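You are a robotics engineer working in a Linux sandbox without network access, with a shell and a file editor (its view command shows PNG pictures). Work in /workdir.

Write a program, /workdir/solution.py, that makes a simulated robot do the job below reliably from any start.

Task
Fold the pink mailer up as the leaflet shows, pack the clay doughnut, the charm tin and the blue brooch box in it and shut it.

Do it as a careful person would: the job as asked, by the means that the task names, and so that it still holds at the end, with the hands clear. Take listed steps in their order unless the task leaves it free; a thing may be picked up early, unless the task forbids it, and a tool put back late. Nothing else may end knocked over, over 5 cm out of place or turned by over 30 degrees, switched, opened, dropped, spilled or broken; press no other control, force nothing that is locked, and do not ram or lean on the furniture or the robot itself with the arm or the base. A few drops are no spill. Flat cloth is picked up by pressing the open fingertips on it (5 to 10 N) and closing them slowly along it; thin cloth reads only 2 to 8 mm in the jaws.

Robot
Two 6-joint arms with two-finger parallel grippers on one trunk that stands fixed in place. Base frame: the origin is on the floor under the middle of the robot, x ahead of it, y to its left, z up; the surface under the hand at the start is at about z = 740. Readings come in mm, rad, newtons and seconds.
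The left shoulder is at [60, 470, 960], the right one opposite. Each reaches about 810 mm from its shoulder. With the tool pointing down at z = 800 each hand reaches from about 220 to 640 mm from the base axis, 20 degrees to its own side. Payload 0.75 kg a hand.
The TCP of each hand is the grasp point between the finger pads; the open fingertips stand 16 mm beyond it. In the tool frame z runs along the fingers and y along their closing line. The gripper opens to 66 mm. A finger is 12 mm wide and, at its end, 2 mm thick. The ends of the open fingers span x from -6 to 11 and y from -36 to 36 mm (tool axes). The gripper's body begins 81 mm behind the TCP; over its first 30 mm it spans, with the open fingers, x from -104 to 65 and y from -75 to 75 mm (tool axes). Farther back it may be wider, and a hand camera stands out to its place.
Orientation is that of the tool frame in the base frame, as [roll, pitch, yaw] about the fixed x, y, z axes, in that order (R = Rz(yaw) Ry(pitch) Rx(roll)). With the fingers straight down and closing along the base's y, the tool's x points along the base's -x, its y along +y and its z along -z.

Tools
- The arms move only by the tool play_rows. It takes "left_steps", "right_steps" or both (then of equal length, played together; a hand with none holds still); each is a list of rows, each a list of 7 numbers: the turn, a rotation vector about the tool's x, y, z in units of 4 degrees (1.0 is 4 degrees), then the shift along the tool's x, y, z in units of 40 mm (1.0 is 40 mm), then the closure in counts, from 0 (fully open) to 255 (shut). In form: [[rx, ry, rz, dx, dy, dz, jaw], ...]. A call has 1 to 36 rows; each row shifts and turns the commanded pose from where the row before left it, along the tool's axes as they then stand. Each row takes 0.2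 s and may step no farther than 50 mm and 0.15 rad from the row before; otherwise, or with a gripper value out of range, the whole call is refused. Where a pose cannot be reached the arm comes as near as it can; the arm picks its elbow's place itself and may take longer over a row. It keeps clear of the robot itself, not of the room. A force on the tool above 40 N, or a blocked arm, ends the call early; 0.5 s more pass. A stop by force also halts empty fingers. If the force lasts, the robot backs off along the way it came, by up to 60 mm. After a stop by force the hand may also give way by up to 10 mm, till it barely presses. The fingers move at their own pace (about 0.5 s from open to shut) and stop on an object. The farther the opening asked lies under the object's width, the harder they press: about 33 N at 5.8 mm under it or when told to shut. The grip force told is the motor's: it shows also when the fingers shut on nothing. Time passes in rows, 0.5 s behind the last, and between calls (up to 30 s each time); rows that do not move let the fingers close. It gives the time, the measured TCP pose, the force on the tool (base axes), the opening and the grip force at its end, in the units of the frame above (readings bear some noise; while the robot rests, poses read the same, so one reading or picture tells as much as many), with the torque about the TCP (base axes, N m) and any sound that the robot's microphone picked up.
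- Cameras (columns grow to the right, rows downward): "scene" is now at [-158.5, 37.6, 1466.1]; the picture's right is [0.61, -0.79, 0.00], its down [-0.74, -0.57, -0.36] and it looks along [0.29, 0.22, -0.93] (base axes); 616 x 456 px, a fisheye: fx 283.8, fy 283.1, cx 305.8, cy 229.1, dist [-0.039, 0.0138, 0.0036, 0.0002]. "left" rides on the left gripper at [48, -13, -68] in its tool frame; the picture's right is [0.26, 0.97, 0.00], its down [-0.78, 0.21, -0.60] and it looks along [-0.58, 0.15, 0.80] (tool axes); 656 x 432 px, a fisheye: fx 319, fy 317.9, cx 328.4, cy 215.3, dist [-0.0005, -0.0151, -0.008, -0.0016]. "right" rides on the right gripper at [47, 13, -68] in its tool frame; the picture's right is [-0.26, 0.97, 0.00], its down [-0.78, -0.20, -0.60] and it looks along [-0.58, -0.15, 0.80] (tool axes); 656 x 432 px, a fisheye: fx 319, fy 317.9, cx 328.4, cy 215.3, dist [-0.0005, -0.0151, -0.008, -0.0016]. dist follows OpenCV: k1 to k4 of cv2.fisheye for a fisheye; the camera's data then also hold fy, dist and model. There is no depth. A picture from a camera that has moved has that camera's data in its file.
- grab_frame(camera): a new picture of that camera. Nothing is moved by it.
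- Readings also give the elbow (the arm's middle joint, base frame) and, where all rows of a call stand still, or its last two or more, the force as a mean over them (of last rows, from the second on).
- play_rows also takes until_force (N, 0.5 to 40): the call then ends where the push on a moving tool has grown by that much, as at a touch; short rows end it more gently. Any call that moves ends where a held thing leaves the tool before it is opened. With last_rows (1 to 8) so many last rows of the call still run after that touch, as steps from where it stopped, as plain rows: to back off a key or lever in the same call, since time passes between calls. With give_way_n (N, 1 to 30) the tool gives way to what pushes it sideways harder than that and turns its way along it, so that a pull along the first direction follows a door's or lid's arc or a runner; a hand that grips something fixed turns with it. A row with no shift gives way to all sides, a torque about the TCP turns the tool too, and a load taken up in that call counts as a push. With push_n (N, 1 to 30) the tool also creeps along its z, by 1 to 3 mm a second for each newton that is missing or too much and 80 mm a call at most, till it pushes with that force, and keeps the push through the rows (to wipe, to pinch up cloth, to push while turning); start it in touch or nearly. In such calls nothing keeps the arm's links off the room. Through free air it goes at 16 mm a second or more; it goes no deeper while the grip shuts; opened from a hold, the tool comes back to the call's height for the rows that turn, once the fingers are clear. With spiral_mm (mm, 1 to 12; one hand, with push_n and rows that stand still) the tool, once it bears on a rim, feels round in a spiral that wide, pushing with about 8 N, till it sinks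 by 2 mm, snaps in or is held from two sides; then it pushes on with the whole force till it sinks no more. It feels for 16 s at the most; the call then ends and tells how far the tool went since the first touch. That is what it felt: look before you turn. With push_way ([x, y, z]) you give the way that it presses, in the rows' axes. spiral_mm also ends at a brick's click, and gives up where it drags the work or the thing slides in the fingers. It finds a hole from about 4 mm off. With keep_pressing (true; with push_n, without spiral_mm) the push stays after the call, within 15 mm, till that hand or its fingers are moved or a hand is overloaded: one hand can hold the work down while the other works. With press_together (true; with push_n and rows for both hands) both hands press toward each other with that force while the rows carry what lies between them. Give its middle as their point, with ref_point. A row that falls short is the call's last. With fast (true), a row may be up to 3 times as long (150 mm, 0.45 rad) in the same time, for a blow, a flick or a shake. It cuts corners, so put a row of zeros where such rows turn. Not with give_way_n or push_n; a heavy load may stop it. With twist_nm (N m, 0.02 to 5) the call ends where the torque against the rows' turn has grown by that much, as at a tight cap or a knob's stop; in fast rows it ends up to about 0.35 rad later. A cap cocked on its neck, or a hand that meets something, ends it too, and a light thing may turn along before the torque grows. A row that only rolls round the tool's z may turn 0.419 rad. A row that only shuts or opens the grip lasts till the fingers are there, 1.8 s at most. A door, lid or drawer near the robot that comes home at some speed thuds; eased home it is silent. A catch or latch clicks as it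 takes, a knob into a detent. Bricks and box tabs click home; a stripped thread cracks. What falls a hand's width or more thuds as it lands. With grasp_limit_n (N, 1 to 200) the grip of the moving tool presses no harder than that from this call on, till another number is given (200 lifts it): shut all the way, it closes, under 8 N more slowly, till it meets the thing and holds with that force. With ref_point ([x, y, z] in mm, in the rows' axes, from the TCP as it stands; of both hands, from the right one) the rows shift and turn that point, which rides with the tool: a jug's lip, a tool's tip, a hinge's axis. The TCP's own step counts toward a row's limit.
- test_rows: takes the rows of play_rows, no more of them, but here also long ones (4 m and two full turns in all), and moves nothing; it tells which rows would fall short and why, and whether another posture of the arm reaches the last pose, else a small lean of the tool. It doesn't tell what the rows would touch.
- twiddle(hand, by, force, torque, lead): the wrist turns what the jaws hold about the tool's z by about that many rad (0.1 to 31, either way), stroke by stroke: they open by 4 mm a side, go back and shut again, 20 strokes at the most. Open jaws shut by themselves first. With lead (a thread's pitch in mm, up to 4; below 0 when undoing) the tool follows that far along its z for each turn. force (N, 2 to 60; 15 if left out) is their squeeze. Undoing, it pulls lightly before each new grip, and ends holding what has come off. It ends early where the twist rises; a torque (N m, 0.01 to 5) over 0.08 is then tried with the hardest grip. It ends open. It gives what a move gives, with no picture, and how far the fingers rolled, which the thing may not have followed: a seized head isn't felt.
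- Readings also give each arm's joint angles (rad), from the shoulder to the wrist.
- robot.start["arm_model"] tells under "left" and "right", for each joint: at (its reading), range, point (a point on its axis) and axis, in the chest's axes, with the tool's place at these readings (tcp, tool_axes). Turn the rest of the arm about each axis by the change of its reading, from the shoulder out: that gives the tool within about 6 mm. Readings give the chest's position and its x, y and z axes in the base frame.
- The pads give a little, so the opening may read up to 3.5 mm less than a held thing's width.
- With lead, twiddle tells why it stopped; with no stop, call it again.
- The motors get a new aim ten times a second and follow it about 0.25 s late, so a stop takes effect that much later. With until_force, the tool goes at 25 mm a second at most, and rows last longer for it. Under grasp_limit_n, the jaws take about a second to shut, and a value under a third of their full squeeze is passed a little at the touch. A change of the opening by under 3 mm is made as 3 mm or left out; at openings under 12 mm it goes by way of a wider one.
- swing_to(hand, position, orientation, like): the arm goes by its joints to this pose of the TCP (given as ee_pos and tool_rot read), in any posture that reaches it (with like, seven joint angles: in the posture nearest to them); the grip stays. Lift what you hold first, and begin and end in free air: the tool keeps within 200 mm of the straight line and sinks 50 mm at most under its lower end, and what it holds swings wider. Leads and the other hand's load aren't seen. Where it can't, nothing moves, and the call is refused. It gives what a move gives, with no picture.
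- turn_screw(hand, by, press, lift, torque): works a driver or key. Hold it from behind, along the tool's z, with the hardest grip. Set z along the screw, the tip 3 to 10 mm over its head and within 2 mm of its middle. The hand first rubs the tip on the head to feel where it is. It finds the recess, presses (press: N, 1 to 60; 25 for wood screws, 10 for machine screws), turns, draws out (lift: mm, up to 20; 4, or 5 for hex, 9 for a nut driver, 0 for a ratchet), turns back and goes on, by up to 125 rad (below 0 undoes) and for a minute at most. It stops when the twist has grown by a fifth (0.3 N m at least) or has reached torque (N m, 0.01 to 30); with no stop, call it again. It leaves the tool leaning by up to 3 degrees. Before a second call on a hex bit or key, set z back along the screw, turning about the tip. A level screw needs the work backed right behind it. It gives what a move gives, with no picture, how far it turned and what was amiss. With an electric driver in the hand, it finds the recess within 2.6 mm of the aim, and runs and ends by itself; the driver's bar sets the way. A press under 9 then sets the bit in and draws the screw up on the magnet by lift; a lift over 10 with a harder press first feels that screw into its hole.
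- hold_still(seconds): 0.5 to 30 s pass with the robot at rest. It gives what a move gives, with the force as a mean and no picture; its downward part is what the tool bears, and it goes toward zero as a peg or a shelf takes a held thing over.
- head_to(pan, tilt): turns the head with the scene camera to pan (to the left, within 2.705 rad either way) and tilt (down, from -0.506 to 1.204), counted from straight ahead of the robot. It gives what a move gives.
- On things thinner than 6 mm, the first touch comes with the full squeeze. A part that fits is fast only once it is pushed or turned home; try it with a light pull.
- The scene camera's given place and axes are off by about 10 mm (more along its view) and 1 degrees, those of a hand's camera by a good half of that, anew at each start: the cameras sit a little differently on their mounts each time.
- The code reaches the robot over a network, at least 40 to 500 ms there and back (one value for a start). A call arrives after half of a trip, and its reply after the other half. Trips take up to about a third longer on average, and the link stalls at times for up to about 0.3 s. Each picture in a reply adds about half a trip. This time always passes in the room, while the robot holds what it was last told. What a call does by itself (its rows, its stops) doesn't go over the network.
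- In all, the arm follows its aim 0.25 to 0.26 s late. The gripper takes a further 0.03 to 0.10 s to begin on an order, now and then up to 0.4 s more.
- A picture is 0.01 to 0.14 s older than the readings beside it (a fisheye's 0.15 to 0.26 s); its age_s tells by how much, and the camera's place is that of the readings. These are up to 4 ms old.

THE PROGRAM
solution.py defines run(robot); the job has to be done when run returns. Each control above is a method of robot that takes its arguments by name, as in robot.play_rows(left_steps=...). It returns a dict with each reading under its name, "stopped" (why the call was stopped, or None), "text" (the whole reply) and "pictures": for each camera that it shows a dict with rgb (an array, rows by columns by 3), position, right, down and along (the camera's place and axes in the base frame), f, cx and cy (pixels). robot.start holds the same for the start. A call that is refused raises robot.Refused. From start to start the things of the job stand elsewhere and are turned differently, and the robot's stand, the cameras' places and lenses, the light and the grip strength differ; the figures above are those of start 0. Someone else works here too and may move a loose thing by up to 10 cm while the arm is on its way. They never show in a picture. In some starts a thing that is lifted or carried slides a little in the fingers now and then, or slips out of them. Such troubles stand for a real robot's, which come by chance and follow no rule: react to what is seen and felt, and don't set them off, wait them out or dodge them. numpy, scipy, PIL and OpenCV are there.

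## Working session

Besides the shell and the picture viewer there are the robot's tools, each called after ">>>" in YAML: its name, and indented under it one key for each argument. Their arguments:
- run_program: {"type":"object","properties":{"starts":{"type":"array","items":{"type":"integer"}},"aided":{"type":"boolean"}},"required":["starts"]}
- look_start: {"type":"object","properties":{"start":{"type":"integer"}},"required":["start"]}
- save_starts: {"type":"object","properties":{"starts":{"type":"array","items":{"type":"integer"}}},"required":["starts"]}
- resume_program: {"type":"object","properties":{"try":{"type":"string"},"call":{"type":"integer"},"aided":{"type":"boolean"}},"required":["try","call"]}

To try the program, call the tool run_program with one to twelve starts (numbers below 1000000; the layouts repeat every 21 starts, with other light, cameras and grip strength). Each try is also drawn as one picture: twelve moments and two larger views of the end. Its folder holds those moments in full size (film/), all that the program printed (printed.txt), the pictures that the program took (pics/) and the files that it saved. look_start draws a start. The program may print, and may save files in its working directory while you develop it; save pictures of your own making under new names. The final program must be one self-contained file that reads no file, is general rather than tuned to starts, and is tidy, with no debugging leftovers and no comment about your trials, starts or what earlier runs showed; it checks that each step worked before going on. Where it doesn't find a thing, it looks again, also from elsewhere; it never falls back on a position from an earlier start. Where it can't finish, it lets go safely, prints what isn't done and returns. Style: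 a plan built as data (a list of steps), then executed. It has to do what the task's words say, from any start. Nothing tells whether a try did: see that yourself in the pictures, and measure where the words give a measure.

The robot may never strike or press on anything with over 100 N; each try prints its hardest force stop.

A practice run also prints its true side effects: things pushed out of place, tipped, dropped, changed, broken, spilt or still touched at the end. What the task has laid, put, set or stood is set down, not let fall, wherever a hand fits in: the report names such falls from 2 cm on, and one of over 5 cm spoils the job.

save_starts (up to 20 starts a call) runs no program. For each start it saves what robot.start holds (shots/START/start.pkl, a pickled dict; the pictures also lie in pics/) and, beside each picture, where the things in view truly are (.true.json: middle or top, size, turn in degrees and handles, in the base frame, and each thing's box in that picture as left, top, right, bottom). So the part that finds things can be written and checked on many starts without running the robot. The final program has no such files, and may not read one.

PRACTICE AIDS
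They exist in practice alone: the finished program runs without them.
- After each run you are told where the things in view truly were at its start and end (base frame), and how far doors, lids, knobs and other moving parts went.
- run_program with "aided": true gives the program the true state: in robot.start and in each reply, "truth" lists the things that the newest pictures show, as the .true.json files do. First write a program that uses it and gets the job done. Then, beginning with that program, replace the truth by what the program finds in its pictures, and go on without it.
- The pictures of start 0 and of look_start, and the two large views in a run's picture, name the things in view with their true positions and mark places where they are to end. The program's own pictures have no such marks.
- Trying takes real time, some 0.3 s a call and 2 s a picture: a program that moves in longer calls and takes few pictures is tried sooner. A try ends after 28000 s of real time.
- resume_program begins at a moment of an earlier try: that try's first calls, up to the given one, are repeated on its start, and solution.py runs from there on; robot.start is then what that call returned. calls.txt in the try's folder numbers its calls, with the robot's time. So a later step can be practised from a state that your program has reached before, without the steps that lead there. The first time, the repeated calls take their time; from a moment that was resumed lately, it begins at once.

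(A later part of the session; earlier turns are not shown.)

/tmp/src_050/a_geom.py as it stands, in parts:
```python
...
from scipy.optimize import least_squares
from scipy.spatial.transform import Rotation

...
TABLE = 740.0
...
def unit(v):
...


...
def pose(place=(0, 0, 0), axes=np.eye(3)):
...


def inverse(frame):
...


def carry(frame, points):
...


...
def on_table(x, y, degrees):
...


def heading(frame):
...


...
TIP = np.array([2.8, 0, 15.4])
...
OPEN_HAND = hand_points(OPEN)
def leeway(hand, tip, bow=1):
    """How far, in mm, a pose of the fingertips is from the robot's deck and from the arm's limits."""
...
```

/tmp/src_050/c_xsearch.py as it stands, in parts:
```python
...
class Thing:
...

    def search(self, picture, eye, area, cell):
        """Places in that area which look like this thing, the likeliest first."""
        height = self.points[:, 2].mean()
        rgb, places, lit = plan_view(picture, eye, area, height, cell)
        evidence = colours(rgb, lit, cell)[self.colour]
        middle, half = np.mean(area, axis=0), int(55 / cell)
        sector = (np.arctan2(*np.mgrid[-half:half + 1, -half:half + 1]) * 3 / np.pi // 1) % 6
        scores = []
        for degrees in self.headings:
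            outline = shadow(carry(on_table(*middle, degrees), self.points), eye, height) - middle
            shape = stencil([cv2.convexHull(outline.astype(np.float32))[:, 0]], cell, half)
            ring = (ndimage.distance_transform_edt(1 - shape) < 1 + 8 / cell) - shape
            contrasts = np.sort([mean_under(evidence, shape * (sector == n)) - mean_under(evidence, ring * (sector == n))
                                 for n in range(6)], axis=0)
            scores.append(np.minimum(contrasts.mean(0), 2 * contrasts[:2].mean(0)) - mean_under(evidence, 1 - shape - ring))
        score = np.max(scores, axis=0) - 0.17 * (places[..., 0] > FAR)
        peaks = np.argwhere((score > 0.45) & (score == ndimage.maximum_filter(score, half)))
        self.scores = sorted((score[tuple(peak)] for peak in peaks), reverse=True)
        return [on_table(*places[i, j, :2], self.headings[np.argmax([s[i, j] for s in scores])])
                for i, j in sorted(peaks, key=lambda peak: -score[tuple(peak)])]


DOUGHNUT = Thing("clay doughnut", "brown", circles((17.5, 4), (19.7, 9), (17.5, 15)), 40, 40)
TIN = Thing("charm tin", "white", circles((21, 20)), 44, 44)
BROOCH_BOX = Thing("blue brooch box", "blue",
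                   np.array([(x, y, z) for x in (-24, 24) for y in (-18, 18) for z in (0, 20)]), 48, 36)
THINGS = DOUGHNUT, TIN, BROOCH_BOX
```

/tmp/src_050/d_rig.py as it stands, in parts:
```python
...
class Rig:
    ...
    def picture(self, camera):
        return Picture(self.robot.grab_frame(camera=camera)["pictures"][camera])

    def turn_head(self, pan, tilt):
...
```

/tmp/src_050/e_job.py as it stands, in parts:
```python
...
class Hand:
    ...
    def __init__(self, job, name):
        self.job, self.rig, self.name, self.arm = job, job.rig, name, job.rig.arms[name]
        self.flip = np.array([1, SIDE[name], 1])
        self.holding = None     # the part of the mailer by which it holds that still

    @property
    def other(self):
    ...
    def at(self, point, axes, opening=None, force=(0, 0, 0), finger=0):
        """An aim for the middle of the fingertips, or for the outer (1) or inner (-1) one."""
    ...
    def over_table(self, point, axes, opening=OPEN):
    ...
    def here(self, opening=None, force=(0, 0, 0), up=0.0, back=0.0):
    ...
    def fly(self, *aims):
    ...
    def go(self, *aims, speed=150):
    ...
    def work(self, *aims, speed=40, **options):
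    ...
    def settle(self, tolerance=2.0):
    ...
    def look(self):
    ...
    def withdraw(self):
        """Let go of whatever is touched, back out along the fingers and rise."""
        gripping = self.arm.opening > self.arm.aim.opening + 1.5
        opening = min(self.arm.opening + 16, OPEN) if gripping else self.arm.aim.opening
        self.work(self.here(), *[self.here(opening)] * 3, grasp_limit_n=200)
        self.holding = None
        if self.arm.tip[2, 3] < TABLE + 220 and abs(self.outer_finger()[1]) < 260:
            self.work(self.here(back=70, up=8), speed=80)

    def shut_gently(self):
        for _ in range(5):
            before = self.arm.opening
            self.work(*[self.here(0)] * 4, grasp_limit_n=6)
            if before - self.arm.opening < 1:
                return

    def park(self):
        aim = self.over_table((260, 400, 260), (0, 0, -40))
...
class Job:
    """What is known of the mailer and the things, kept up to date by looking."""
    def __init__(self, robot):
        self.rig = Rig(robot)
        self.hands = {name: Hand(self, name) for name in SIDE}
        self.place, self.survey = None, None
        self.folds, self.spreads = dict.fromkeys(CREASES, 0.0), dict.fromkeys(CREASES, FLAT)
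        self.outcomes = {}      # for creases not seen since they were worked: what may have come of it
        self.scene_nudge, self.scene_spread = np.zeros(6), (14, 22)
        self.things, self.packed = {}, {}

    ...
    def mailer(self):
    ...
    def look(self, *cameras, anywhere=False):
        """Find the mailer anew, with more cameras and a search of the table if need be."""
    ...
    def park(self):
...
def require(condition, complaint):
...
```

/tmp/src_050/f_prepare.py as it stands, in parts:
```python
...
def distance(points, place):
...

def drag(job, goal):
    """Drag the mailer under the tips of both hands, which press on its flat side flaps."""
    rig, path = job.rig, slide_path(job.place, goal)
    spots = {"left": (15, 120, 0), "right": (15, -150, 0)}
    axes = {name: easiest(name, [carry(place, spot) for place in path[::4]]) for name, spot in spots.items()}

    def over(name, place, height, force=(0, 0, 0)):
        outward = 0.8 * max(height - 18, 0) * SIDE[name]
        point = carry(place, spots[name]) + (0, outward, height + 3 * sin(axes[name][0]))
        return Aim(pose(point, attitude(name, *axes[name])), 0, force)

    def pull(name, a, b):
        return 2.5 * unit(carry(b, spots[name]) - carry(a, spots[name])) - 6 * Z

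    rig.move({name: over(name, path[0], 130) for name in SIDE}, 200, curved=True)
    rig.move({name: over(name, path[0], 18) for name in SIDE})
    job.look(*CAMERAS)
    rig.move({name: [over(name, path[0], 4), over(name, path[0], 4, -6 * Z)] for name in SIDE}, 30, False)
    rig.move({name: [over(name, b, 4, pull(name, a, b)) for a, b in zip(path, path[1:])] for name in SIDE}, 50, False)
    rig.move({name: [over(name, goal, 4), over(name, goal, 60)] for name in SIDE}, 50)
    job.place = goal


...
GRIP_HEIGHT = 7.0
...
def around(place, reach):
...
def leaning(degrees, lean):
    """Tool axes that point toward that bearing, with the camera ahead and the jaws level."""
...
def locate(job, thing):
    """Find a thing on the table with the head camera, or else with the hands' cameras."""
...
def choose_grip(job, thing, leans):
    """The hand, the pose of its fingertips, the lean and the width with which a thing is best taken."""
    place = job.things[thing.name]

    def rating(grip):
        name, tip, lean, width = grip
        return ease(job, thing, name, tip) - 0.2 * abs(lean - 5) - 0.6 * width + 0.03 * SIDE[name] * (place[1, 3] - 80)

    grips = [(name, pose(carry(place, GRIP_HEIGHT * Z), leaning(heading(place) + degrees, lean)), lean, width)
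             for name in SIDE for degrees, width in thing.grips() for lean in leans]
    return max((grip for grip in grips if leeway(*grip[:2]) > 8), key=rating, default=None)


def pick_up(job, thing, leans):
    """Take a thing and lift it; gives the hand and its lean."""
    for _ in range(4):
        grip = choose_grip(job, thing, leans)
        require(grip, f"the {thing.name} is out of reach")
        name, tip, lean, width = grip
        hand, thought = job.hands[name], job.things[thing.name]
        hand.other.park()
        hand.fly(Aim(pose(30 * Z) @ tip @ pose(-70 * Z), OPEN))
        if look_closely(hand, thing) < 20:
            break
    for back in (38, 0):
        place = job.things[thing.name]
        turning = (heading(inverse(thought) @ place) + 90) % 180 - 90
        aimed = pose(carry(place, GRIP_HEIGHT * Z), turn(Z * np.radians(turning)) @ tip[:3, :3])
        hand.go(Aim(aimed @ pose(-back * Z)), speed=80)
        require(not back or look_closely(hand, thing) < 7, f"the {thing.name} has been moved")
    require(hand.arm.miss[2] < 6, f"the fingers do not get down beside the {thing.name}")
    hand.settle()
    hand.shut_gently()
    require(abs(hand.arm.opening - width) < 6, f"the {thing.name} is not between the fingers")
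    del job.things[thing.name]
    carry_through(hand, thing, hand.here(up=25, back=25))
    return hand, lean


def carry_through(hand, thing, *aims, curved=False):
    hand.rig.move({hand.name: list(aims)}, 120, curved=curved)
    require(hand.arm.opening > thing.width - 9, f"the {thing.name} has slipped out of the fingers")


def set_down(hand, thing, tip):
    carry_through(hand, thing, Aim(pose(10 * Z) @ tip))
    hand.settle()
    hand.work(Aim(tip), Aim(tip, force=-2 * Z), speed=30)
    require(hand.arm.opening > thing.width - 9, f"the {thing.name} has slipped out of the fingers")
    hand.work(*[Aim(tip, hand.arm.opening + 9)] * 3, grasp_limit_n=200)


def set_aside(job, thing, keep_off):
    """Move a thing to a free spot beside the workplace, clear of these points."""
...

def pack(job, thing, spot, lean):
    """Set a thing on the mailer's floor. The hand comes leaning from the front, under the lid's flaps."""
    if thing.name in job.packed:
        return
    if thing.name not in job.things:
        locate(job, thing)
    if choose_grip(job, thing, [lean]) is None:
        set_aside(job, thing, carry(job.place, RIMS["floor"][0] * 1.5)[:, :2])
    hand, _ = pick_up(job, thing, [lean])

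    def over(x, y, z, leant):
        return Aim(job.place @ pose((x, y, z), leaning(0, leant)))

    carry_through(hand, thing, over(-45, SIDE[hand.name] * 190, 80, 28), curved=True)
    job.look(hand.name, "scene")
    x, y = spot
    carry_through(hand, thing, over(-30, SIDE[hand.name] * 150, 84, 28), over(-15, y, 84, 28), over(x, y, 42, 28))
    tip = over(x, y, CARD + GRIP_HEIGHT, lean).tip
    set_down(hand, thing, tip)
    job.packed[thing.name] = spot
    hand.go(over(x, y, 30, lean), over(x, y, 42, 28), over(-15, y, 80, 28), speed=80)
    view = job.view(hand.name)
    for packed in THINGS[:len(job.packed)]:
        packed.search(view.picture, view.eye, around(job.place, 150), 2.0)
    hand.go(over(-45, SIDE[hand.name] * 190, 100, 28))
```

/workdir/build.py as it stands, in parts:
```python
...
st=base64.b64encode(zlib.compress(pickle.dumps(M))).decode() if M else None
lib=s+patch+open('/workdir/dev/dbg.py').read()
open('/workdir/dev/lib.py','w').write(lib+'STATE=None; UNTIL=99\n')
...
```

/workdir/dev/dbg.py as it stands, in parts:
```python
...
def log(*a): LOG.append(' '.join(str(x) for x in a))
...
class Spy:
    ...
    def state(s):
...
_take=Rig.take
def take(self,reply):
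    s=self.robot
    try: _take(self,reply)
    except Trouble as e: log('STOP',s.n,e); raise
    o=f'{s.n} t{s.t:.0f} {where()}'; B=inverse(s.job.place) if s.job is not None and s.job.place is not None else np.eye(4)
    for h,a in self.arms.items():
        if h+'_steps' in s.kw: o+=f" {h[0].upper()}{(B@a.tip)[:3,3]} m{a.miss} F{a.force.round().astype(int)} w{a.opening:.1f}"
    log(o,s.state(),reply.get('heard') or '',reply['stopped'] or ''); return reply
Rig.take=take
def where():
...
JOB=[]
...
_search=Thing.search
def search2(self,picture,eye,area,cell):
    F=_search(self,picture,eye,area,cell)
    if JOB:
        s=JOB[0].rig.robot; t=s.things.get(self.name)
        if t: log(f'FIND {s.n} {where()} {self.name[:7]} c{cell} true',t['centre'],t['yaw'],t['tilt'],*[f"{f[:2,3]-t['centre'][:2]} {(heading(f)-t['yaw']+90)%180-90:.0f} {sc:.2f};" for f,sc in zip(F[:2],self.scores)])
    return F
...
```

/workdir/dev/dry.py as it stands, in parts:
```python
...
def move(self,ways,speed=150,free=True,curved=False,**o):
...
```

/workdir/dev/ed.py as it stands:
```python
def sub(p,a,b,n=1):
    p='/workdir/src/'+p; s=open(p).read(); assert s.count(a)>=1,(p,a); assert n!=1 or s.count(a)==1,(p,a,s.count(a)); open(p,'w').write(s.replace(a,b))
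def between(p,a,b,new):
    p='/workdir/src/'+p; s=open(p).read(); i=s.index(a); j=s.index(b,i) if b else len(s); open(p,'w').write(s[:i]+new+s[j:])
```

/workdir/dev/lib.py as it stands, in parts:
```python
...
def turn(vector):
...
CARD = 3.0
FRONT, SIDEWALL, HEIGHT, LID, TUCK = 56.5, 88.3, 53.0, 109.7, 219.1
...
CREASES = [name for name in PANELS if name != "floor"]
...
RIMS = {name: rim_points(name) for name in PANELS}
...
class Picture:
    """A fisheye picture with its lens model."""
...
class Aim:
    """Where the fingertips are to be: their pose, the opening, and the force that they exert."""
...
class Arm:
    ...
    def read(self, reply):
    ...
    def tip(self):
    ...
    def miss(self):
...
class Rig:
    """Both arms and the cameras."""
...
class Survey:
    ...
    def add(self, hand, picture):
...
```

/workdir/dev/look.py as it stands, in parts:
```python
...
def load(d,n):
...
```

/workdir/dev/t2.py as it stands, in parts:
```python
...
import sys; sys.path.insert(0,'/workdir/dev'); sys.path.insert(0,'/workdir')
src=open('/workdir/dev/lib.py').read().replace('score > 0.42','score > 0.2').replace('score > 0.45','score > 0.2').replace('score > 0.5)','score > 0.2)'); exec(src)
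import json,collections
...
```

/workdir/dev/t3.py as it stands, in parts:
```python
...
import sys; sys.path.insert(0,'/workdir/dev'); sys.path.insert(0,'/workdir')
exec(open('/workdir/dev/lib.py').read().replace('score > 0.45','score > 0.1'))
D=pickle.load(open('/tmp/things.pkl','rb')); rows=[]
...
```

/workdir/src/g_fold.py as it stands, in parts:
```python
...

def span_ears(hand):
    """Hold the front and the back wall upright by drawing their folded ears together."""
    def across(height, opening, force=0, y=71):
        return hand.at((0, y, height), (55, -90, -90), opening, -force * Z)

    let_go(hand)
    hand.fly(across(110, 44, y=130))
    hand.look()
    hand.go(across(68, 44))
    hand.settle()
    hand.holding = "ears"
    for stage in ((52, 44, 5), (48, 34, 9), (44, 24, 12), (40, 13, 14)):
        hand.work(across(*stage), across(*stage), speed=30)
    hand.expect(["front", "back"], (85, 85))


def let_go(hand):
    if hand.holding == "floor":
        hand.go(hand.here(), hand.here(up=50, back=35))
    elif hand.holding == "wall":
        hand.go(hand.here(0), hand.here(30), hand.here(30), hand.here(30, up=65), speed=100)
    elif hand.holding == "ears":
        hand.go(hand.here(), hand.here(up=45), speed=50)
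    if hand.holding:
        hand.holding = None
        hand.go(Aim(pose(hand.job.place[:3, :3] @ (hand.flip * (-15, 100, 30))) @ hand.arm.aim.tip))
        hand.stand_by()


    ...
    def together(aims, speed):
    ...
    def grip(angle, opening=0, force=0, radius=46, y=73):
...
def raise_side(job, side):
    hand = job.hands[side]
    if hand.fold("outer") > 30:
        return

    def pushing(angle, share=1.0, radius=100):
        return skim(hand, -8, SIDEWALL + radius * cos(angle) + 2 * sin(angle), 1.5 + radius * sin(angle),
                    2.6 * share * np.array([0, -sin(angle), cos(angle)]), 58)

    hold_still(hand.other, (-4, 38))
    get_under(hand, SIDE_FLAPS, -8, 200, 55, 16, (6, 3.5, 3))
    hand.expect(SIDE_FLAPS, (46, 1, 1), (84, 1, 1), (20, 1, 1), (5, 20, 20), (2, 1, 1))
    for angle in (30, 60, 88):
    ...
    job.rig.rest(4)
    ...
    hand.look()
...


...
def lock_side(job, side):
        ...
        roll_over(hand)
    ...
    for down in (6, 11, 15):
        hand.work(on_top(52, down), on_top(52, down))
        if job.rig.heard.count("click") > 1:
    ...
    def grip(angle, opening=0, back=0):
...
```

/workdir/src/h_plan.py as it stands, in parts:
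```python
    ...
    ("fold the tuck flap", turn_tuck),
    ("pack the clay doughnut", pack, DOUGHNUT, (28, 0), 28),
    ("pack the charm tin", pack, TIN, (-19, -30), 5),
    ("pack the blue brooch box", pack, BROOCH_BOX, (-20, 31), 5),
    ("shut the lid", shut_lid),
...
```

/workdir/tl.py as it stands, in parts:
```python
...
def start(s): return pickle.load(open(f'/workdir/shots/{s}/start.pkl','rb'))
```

```bash
cd /workdir && python3 - <<'E'
import sys; sys.path.insert(0,'dev')
from ed import *
between('f_prepare.py','def pack(',None,'''# ---------------------------------------------------------------- steps: packing

SPOTS = {DOUGHNUT: (28, 0), TIN: (-18, -30), BROOCH_BOX: (-19, 31)}     # on the floor, clear of the lid's flaps


def lean_at(spot):
    return np.interp(spot[0], (-15, 25), (5, 28))


def over_mailer(job, spot, height, lean=None, opening=None, down=0):
    """An aim for a hand that comes leaning from the front, under the lid's flaps."""
    return Aim(job.place @ pose((*spot, height), leaning(0, lean or lean_at(spot))), opening, -down * Z)


def beside_mailer(hand, height=100):
    return over_mailer(hand.job, (-45, SIDE[hand.name] * 190), height, 28)


def way_in(job, spot, opening=None):
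    return [over_mailer(job, (-15, spot[1]), 84, 28, opening), over_mailer(job, spot, 42, 28), over_mailer(job, spot, 32)]


def look_inside(hand, things):
    """Where those of the things lie that are seen in the mailer."""
    job, seen = hand.job, {}
    hand.go(over_mailer(job, (-62, 0), 92, 33))
    view = job.view(hand.name)
    for thing in things:
        for place in thing.search(view.picture, view.eye, around(job.place, 150), 2.0, 0.36):
            spot = (inverse(job.place) @ place)[:2, 3]
            if (np.abs(spot) < (FRONT - 8, SIDEWALL - 16)).all():
                seen.setdefault(thing, spot)
    return seen


def put_in(hand, thing):
    job, spot = hand.job, SPOTS[thing]
    set_down(hand, thing, over_mailer(job, spot, CARD + GRIP_HEIGHT).tip)
    job.packed.add(thing.name)
    hand.go(*way_in(job, spot)[::-1], speed=80)


def bring(job, thing):
    """Carry a thing from the table to its spot in the mailer; gives the hand that did it."""
    leans = [lean_at(SPOTS[thing])]
    if choose_grip(job, thing, leans) is None:
        set_aside(job, thing, carry(job.place, RIMS["floor"][0] * 1.5)[:, :2])
    hand, _ = pick_up(job, thing, leans)
    carry_through(hand, thing, beside_mailer(hand, 80), curved=True)
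    job.look(hand.name, "scene")
    carry_through(hand, thing, over_mailer(job, (-30, SIDE[hand.name] * 150), 84, 28), *way_in(job, SPOTS[thing])[:2])
    put_in(hand, thing)
    return hand


def shove(hand, start, goal):
    """Draw a thing over the mailer's floor by its top, while the other hand bears on a side wall."""
    job, holder = hand.job, hand.other
    holder.fly(on_side_wall(holder, 130, y=170))
    holder.go(on_side_wall(holder, 62))
    holder.holding = "top"
    holder.work(*[on_side_wall(holder, 52, 9)] * 2)
    hand.go(*way_in(job, start, 0), speed=80)
    hand.work(*[over_mailer(job, spot, 22, down=down) for spot, down in ((start, 0), (start, 4), (goal, 4), (goal, 0))],
              speed=25)
    hand.go(*way_in(job, goal)[::-1], speed=80)
    let_go(holder)


def pack(job, thing):
    """Set a thing on its spot. One that has fallen into the mailer is drawn there, taken up and set down again."""
    hand, so_far = job.hands["left"], THINGS[:THINGS.index(thing) + 1]
    if thing.name not in job.things:
        hand.fly(beside_mailer(hand))
        if thing not in look_inside(hand, [thing]):
            hand.go(beside_mailer(hand))
            locate(job, thing)
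    if thing.name in job.things:
        hand = bring(job, thing)
    for tries_left in range(4, -1, -1):
        seen = look_inside(hand, so_far)
        stray = next((one for one in reversed(seen) if distance(SPOTS[one], seen[one]) > 9), None)
        if not (stray and tries_left):
            break
        if SIDE[hand.name] * seen[stray][1] < -35:
            hand.go(beside_mailer(hand))
            hand = hand.other
            hand.fly(beside_mailer(hand))
        shove(hand, seen[stray], SPOTS[stray])
    if thing.name not in job.packed and thing in seen and not stray:
        hand.go(*way_in(job, seen[thing], thing.length + 9), over_mailer(job, seen[thing], CARD + GRIP_HEIGHT), speed=60)
        take(hand, thing)
        put_in(hand, thing)
    hand.go(beside_mailer(hand))
    require(thing.name in job.packed or thing in seen, f"the {thing.name} is not in the mailer")

''')
sub('f_prepare.py','''    require(hand.arm.miss[2] < 6, f"the fingers do not get down beside the {thing.name}")
    hand.settle()
    hand.shut_gently()
    require(abs(hand.arm.opening - width) < 6, f"the {thing.name} is not between the fingers")
    del job.things[thing.name]
''','''    take(hand, thing)
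    del job.things[thing.name]
''')
sub('f_prepare.py','''def carry_through(''','''def take(hand, thing):
    require(hand.arm.miss[2] < 6, f"the fingers do not get down beside the {thing.name}")
    hand.settle()
    hand.shut_gently()
    require(thing.width - 6 < hand.arm.opening < thing.length + 6, f"the {thing.name} is not between the fingers")
    hand.taken_at = hand.arm.aim.tip


def carry_through(''')
sub('f_prepare.py','''    hand.work(*[Aim(tip, hand.arm.opening + 9)] * 3, grasp_limit_n=200)
''','''    hand.taken_at = None
    hand.work(*[Aim(tip, hand.arm.opening + 9)] * 3, grasp_limit_n=200)
''')
sub('f_prepare.py','''        name, tip, lean, width = grip
        hand, thought''','''        name, tip, lean, _ = grip
        hand, thought''')
sub('f_prepare.py','''    grips = [(name, pose(carry(place, GRIP_HEIGHT * Z), leaning(heading(place) + degrees, lean)), lean, width)
             for name in SIDE for degrees, width in thing.grips() for lean in leans]
    return max((grip for grip in grips if leeway(*grip[:2]) > 8), key=rating, default=None)
''','''    def possible(name, tip):
        if len(upright) and (SIDE[name] * (place - job.place)[1, 3] < -40
                             or cdist(carry(tip, OPEN_HAND - TIP), upright).min() < 9):
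            return False
        return leeway(name, tip) > 8

    card = np.concatenate([carry(frame, rim[0][::2]) for frame, rim in zip(job.mailer.frames, RIMS.values())])
    upright = card[card[:, 2] > TABLE + 35]
    grips = [(name, pose(carry(place, GRIP_HEIGHT * Z), leaning(heading(place) + degrees, lean)), lean, width)
             for name in SIDE for degrees, width in thing.grips() for lean in leans]
    return max((grip for grip in grips if possible(*grip[:2])), key=rating, default=None)
''')
sub('a_geom.py','from scipy.spatial.transform','from scipy.spatial.distance import cdist\nfrom scipy.spatial.transform')
sub('c_xsearch.py','def search(self, picture, eye, area, cell):','def search(self, picture, eye, area, cell, least=0.45):')
sub('c_xsearch.py','(score > 0.45)','(score > least)')
sub('e_job.py','self.things, self.packed = {}, {}','self.things, self.packed = {}, set()')
sub('e_job.py','''holds that still
''','''holds that still
        self.taken_at = None    # where it took the thing that it carries
''')
sub('e_job.py','''        gripping = self.arm.opening > self.arm.aim.opening + 1.5
''','''        gripping = self.arm.opening > self.arm.aim.opening + 1.5
        origin, self.taken_at = self.taken_at, None
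        if origin is not None and self.shut_gently() > 25:
            self.go(self.here(back=50, up=30), speed=80)
            self.fly(Aim(pose(80 * Z) @ origin))
            self.go(Aim(origin), speed=60)
''')
sub('e_job.py','"""Let go of whatever is touched, back out along the fingers and rise."""','"""Put back what is carried, let go of what is touched, and back out along the fingers."""')
sub('e_job.py','''            if before - self.arm.opening < 1:
                return
''','''            if before - self.arm.opening < 1:
                break
        return self.arm.opening
''')
# drag harder
sub('f_prepare.py','def drag(job, goal):','def drag(job, goal, press):')
sub('f_prepare.py','return 2.5 * unit(carry(b, spots[name]) - carry(a, spots[name])) - 6 * Z','return press * (0.38 * unit(carry(b, spots[name]) - carry(a, spots[name])) - Z)')
sub('f_prepare.py','over(name, path[0], 4, -6 * Z)','over(name, path[0], 4, -press * Z)')
sub('f_prepare.py','''    for _ in range(5):
        off = inverse(goal)''','''    for press in (8, 10, 12, 14, 16):
        off = inverse(goal)''')
sub('f_prepare.py','        drag(job, goal)\n','        drag(job, goal, press)\n')
# shared on_side_wall
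sub('g_fold.py','''def span_ears(hand):
    """Hold the front and the back wall upright by drawing their folded ears together."""
    def across(height, opening, force=0, y=71):
        return hand.at((0, y, height), (55, -90, -90), opening, -force * Z)

    let_go(hand)
    hand.fly(across(110, 44, y=130))
    hand.look()
    hand.go(across(68, 44))
    hand.settle()
    hand.holding = "ears"
    for stage in ((52, 44, 5), (48, 34, 9), (44, 24, 12), (40, 13, 14)):
        hand.work(across(*stage), across(*stage), speed=30)
''','''def on_side_wall(hand, height, down=0, opening=40, y=71):
    """Both fingers laid across the top of a side wall, or of the ears that stand in its place."""
    return hand.at((0, y, height), (55, -90, -90), opening, -down * Z)


def span_ears(hand):
    """Hold the front and the back wall upright by drawing their folded ears together."""
    let_go(hand)
    hand.fly(on_side_wall(hand, 110, 0, 44, 130))
    hand.look()
    hand.go(on_side_wall(hand, 68, 0, 44))
    hand.settle()
    hand.holding = "top"
    for stage in ((52, 5, 44), (48, 9, 34), (44, 12, 24), (40, 14, 13)):
        hand.work(*[on_side_wall(hand, *stage)] * 2, speed=30)
''')
sub('g_fold.py','holding == "ears"','holding == "top"',2)
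sub('g_fold.py','''    hand = job.hands[side]

    def on_top(height, down=0, y=71):
        return hand.at((0, y, height), (55, -90, -90), 40, -down * Z)

''','''    hand = job.hands[side]
''')
sub('g_fold.py','hand.work(on_top(52, down), on_top(52, down))','hand.work(*[on_side_wall(hand, 52, down)] * 2)')
sub('g_fold.py','on_top(','on_side_wall(hand, ',9)
sub('h_plan.py','DOUGHNUT, (28, 0), 28)','DOUGHNUT)'); sub('h_plan.py','TIN, (-19, -30), 5)','TIN)'); sub('h_plan.py','BROOCH_BOX, (-20, 31), 5)','BROOCH_BOX)')
E
sed -i 's/def search2(self,picture,eye,area,cell):/def search2(self,picture,eye,area,cell,*a):/; s/F=_search(self,picture,eye,area,cell)/F=_search(self,picture,eye,area,cell,*a)/' dev/dbg.py
python3 - <<'E'
s=open('/workdir/dev/dbg.py').read()
s=s.replace('''    log(o,s.state(),reply.get('heard')''','''        if s.job is not None and s.job.hands[h].taken_at is not None:
            o+=''.join(f" HELD{carry(inverse(a.tip),np.array(t['centre']))}".replace('[','(').replace(']',')') for t in reply.get('truth') or [] if 'mailer' not in t['name'] and np.linalg.norm(a.tip[:3,3]-t['centre'])<30)
    log(o,s.state(),reply.get('heard')''')
open('/workdir/dev/dbg.py','w').write(s)
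E
sed -i "s/.replace('score > 0.45','score > 0.1')/.replace('score > least','score > 0.1')/" dev/t3.py; sed -i "s/.replace('score > 0.45','score > 0.2')/.replace('score > least','score > 0.2')/" dev/t2.py
cat > dev/d3.py <<'E'
import sys; sys.argv+=['-p']; sys.path[:0]=['/workdir/dev','/workdir']
import dry,lib; from dry import *; from tl import start,truth
Rig.move=lambda s,w,speed=150,free=True,curved=False,**k:move(s,w,speed,True,curved); Rig.swing=swing; Rig.settle=Rig.rest=Rig.picture=lambda *a,**k:None; lib.require=lambda *a:None; dry.STEP=[25]; Job.look=look
for th,xy in ((DOUGHNUT,(-33,-58)),(DOUGHNUT,(34,58)),(TIN,(-32,56)),(TIN,(32,-56)),(BROOCH_BOX,(0,-34))):
    job=Job(type('R',(),{'start':start(13),'n':0,'state':lambda:''})); JOB[:]=[job]; dry.job=job; job.place=on_table(368,50,0); job.park()
    for h in job.hands.values(): h.fly(h.over_table((330,job.place[1,3]*SIDE[h.name]+210,190),(15,-90,-70)))
    job.folds=dict.fromkeys(CREASES,90.); job.folds.update(lid=0,tuck=58); print('case',th.name,xy); Q=[xy,xy,SPOTS[th]]
    def li(hand,t): hand.go(over_mailer(job,(-62,0),92,33)); return {th:np.array(Q.pop(0),float)}
    lib.look_inside=li; pack(job,th)
E
python3 build.py > /dev/null; python3 dev/dry.py 374 -6 -2 23 26 -p; python3 dev/d3.py
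```

```text
case clay doughnut (-33, -58)
25 shove:4 l:Lw/tip=-1 l:Lt/tip=4 l:Li/tip=4
25 shove:7 rlee=0 r:front/tip=0 r:Rw/eye=-4
25 shove:8 r:front/tip=2 r:Rw/eye=-4 r:Rt/tip=4 r:Ri/tip=4
25 shove:10 r:tuck/eye=2
25 let_go:9 l:Lw/tip=2
25 pack:21 r:floor/tip=5 r:tuck/eye=2Traceback (most recent call last):
  File "/workdir/dev/dry.py", line 61, in <module>
    PLAN[i][1](job,*PLAN[i][2:])
    ~~~~~~~~~~^^^^^^^^^^^^^^^^^^
  File "/workdir/dev/lib.py", line 1461, in pack
    hand = bring(job, thing)
  File "/workdir/dev/lib.py", line 1430, in bring
    hand, _ = pick_up(job, thing, leans)
              ~~~~~~~^^^^^^^^^^^^^^^^^^^
  File "/workdir/dev/lib.py", line 1326, in pick_up
    take(hand, thing)
    ~~~~^^^^^^^^^^^^^
  File "/workdir/dev/lib.py", line 2080, in take
    s=self.robot
      ^^^^^^^^^^
AttributeError: 'Hand' object has no attribute 'robot'
Traceback (most recent call last):
  File "/workdir/dev/d3.py", line 9, in <module>
    lib.look_inside=li; pack(job,th)
                        ~~~~^^^^^^^^
  File "/workdir/dev/lib.py", line 1474, in pack
    take(hand, thing)
    ~~~~^^^^^^^^^^^^^
  File "/workdir/dev/lib.py", line 2080, in take
    s=self.robot
      ^^^^^^^^^^
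AttributeError: 'Hand' object has no attribute 'robot'
```

```bash
cd /workdir && sed -i 's/^def take(self,reply):/def take2(self,reply):/; s/^Rig.take=take$/Rig.take=take2/; s/in (.take.,.play./in ("take2","take","play"/' dev/dbg.py && python3 - <<'E'
import sys; sys.path.insert(0,'dev')
from ed import *
sub('g_fold.py','def on_side_wall(hand, height, down=0, opening=40, y=71):','def on_side_wall(hand, height, down=0, opening=40, y=71, x=0):')
sub('g_fold.py','    return hand.at((0, y, height), (55, -90, -90), opening, -down * Z)','    return hand.at((x, y, height), (55, -90, -90), opening, -down * Z)')
sub('f_prepare.py','''    holder.go(on_side_wall(holder, 62))
    holder.holding = "top"
    holder.work(*[on_side_wall(holder, 52, 9)] * 2)
''','''    holder.go(on_side_wall(holder, 64, 0, 14, x=-26))
    holder.holding = "top"
    holder.work(*[on_side_wall(holder, 53, 9, 14, x=-26)] * 2)
''')
sub('f_prepare.py','''    return Aim(job.place @ pose((*spot, height), leaning(0, lean or lean_at(spot))), opening, -down * Z)
''','''    off_wall = turn(X * (spot[1] - np.clip(spot[1], -33, 33)) / 110 * (abs(spot[1]) < SIDEWALL))
    return Aim(job.place @ pose((*spot, height), off_wall @ leaning(0, lean or lean_at(spot))), opening, -down * Z)
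''')
E
python3 build.py > /dev/null; python3 dev/dry.py 374 -6 -2 23 26 -p; python3 dev/d3.py
```

```text
24 bring:8 rlee=8
24 put_in:4 rlee=8
25 bring:8 llee=8
25 put_in:4 llee=8
low y -312.0 306.0 x 218.0 557.0 far 569.0
case clay doughnut (-33, -58)
25 shove:7 rlee=-1 r:front/tip=-2
25 shove:8 r:front/tip=0
25 shove:10 r:tuck/eye=2
25 pack:21 r:floor/tip=5 r:tuck/eye=2
25 shut_gently:3 r:floor/tip=5
25 shut_gently:3 r:floor/tip=5
25 set_down:3 r:floor/tip=5
25 set_down:6 r:floor/tip=5
25 put_in:4 r:tuck/eye=2
case clay doughnut (34, 58)
25 shove:7 l:lid/eye=2 l:tuck/eye=0 l:Lw/fin=4 l:Lw/tip=4 l:Lw/rai=2
25 shove:8 l:lid/eye=2 l:Lw/rai=2
25 shove:10 l:tuck/eye=2
25 pack:21 l:floor/tip=5 l:tuck/eye=2
25 shut_gently:3 l:floor/tip=5
25 shut_gently:3 l:floor/tip=5
25 set_down:3 l:floor/tip=5
25 set_down:6 l:floor/tip=5
25 put_in:4 l:tuck/eye=2
case charm tin (-32, 56)
25 shove:7 llee=0 l:front/tip=-1
25 shove:8 l:front/tip=1 hands=6
25 shove:10 hands=3
25 let_go:6 hands=3
25 pack:21 l:Rfe/tip=4 l:Rt/tip=0 l:Ri/tip=0 l:Ro/fin=5
case charm tin (32, -56)
25 shove:7 r:lid/eye=3 r:tuck/eye=0 r:Rw/tip=4 r:Rw/rai=3
25 shove:8 r:lid/eye=3 r:Rw/tip=4
25 pack:21 r:Rfe/tip=4 r:Rt/tip=0 r:Ri/tip=0 r:Ro/fin=5
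case blue brooch box (0, -34)
25 shove:7 hands=1
25 shove:8 hands=0
25 shove:10 llee=9
25 pack:21 llee=9 l:Lfe/tip=2 l:Lo/tip=4 l:Lt/tip=-2 l:Li/tip=-2
25 put_in:4 llee=9
```

```bash
cd /workdir && python3 - <<'E'
import sys; sys.path.insert(0,'dev')
from ed import *
sub('f_prepare.py','14, x=-26)','14, 80, -26)',2)
sub('f_prepare.py','seen[stray][1] < -35','seen[stray][1] < -25')
sub('f_prepare.py','''    return [over_mailer(job, (-15, spot[1]), 84, 28, opening), over_mailer(job, spot, 42, 28), over_mailer(job, spot, 32)]
''','''    return [over_mailer(job, (-21, spot[1]), 84, 28, opening), over_mailer(job, (min(spot[0], 5), spot[1]), 54, 26),
            over_mailer(job, spot, 36)]
''')
sub('f_prepare.py','*way_in(job, SPOTS[thing])[:2])','*way_in(job, SPOTS[thing]))')
sub('d_rig.py','''        return Picture(self.robot.grab_frame(camera=camera)["pictures"][camera])
''','''        reply = self.robot.grab_frame(camera=camera)
        self.heard += str(reply.get("heard") or "")
        return Picture(reply["pictures"][camera])
''')
E
python3 build.py > /dev/null; python3 dev/dry.py 374 -6 -2 23 26 -p; python3 dev/d3.py | grep -v "floor/tip=5$" | head -12; python3 - <<'E'
import pickle,glob
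print(sum(1 for d in glob.glob('/workdir/runs/050*') for n,nm,k,r in pickle.load(open(d+'/rec.pkl','rb')) if nm=='grab_frame' and r.get('heard')), {str(r.get('heard')) for d in glob.glob('/workdir/runs/050*') for n,nm,k,r in pickle.load(open(d+'/rec.pkl','rb'))})
E
```

```text
low y -312.0 306.0 x 218.0 557.0 far 569.0
case clay doughnut (-33, -58)
25 shove:4 l:Lt/tip=3 l:Li/tip=3
25 shove:7 rlee=5
25 shove:8 r:front/tip=0
case clay doughnut (34, 58)
25 shove:4 r:Rt/tip=3 r:Ri/tip=3
25 shove:7 l:lid/eye=1 l:Lw/fin=4 l:Lw/tip=3 l:Lw/rai=2
25 shove:8 l:lid/eye=1 l:Lw/rai=2
case charm tin (-32, 56)
25 shove:4 r:Rt/tip=3 r:Ri/tip=3
25 shove:7 llee=6
25 shove:8 l:front/tip=1
0 {'None', 'click, click'}
```

```bash
cd /workdir && python3 - <<'E'
import sys; sys.path.insert(0,'dev')
from ed import *
sub('d_rig.py','''        reply = self.robot.grab_frame(camera=camera)
        self.heard += str(reply.get("heard") or "")
        return Picture(reply["pictures"][camera])
''','''        return Picture(self.robot.grab_frame(camera=camera)["pictures"][camera])
''')
E
python3 build.py
```

```text
(no output)
```

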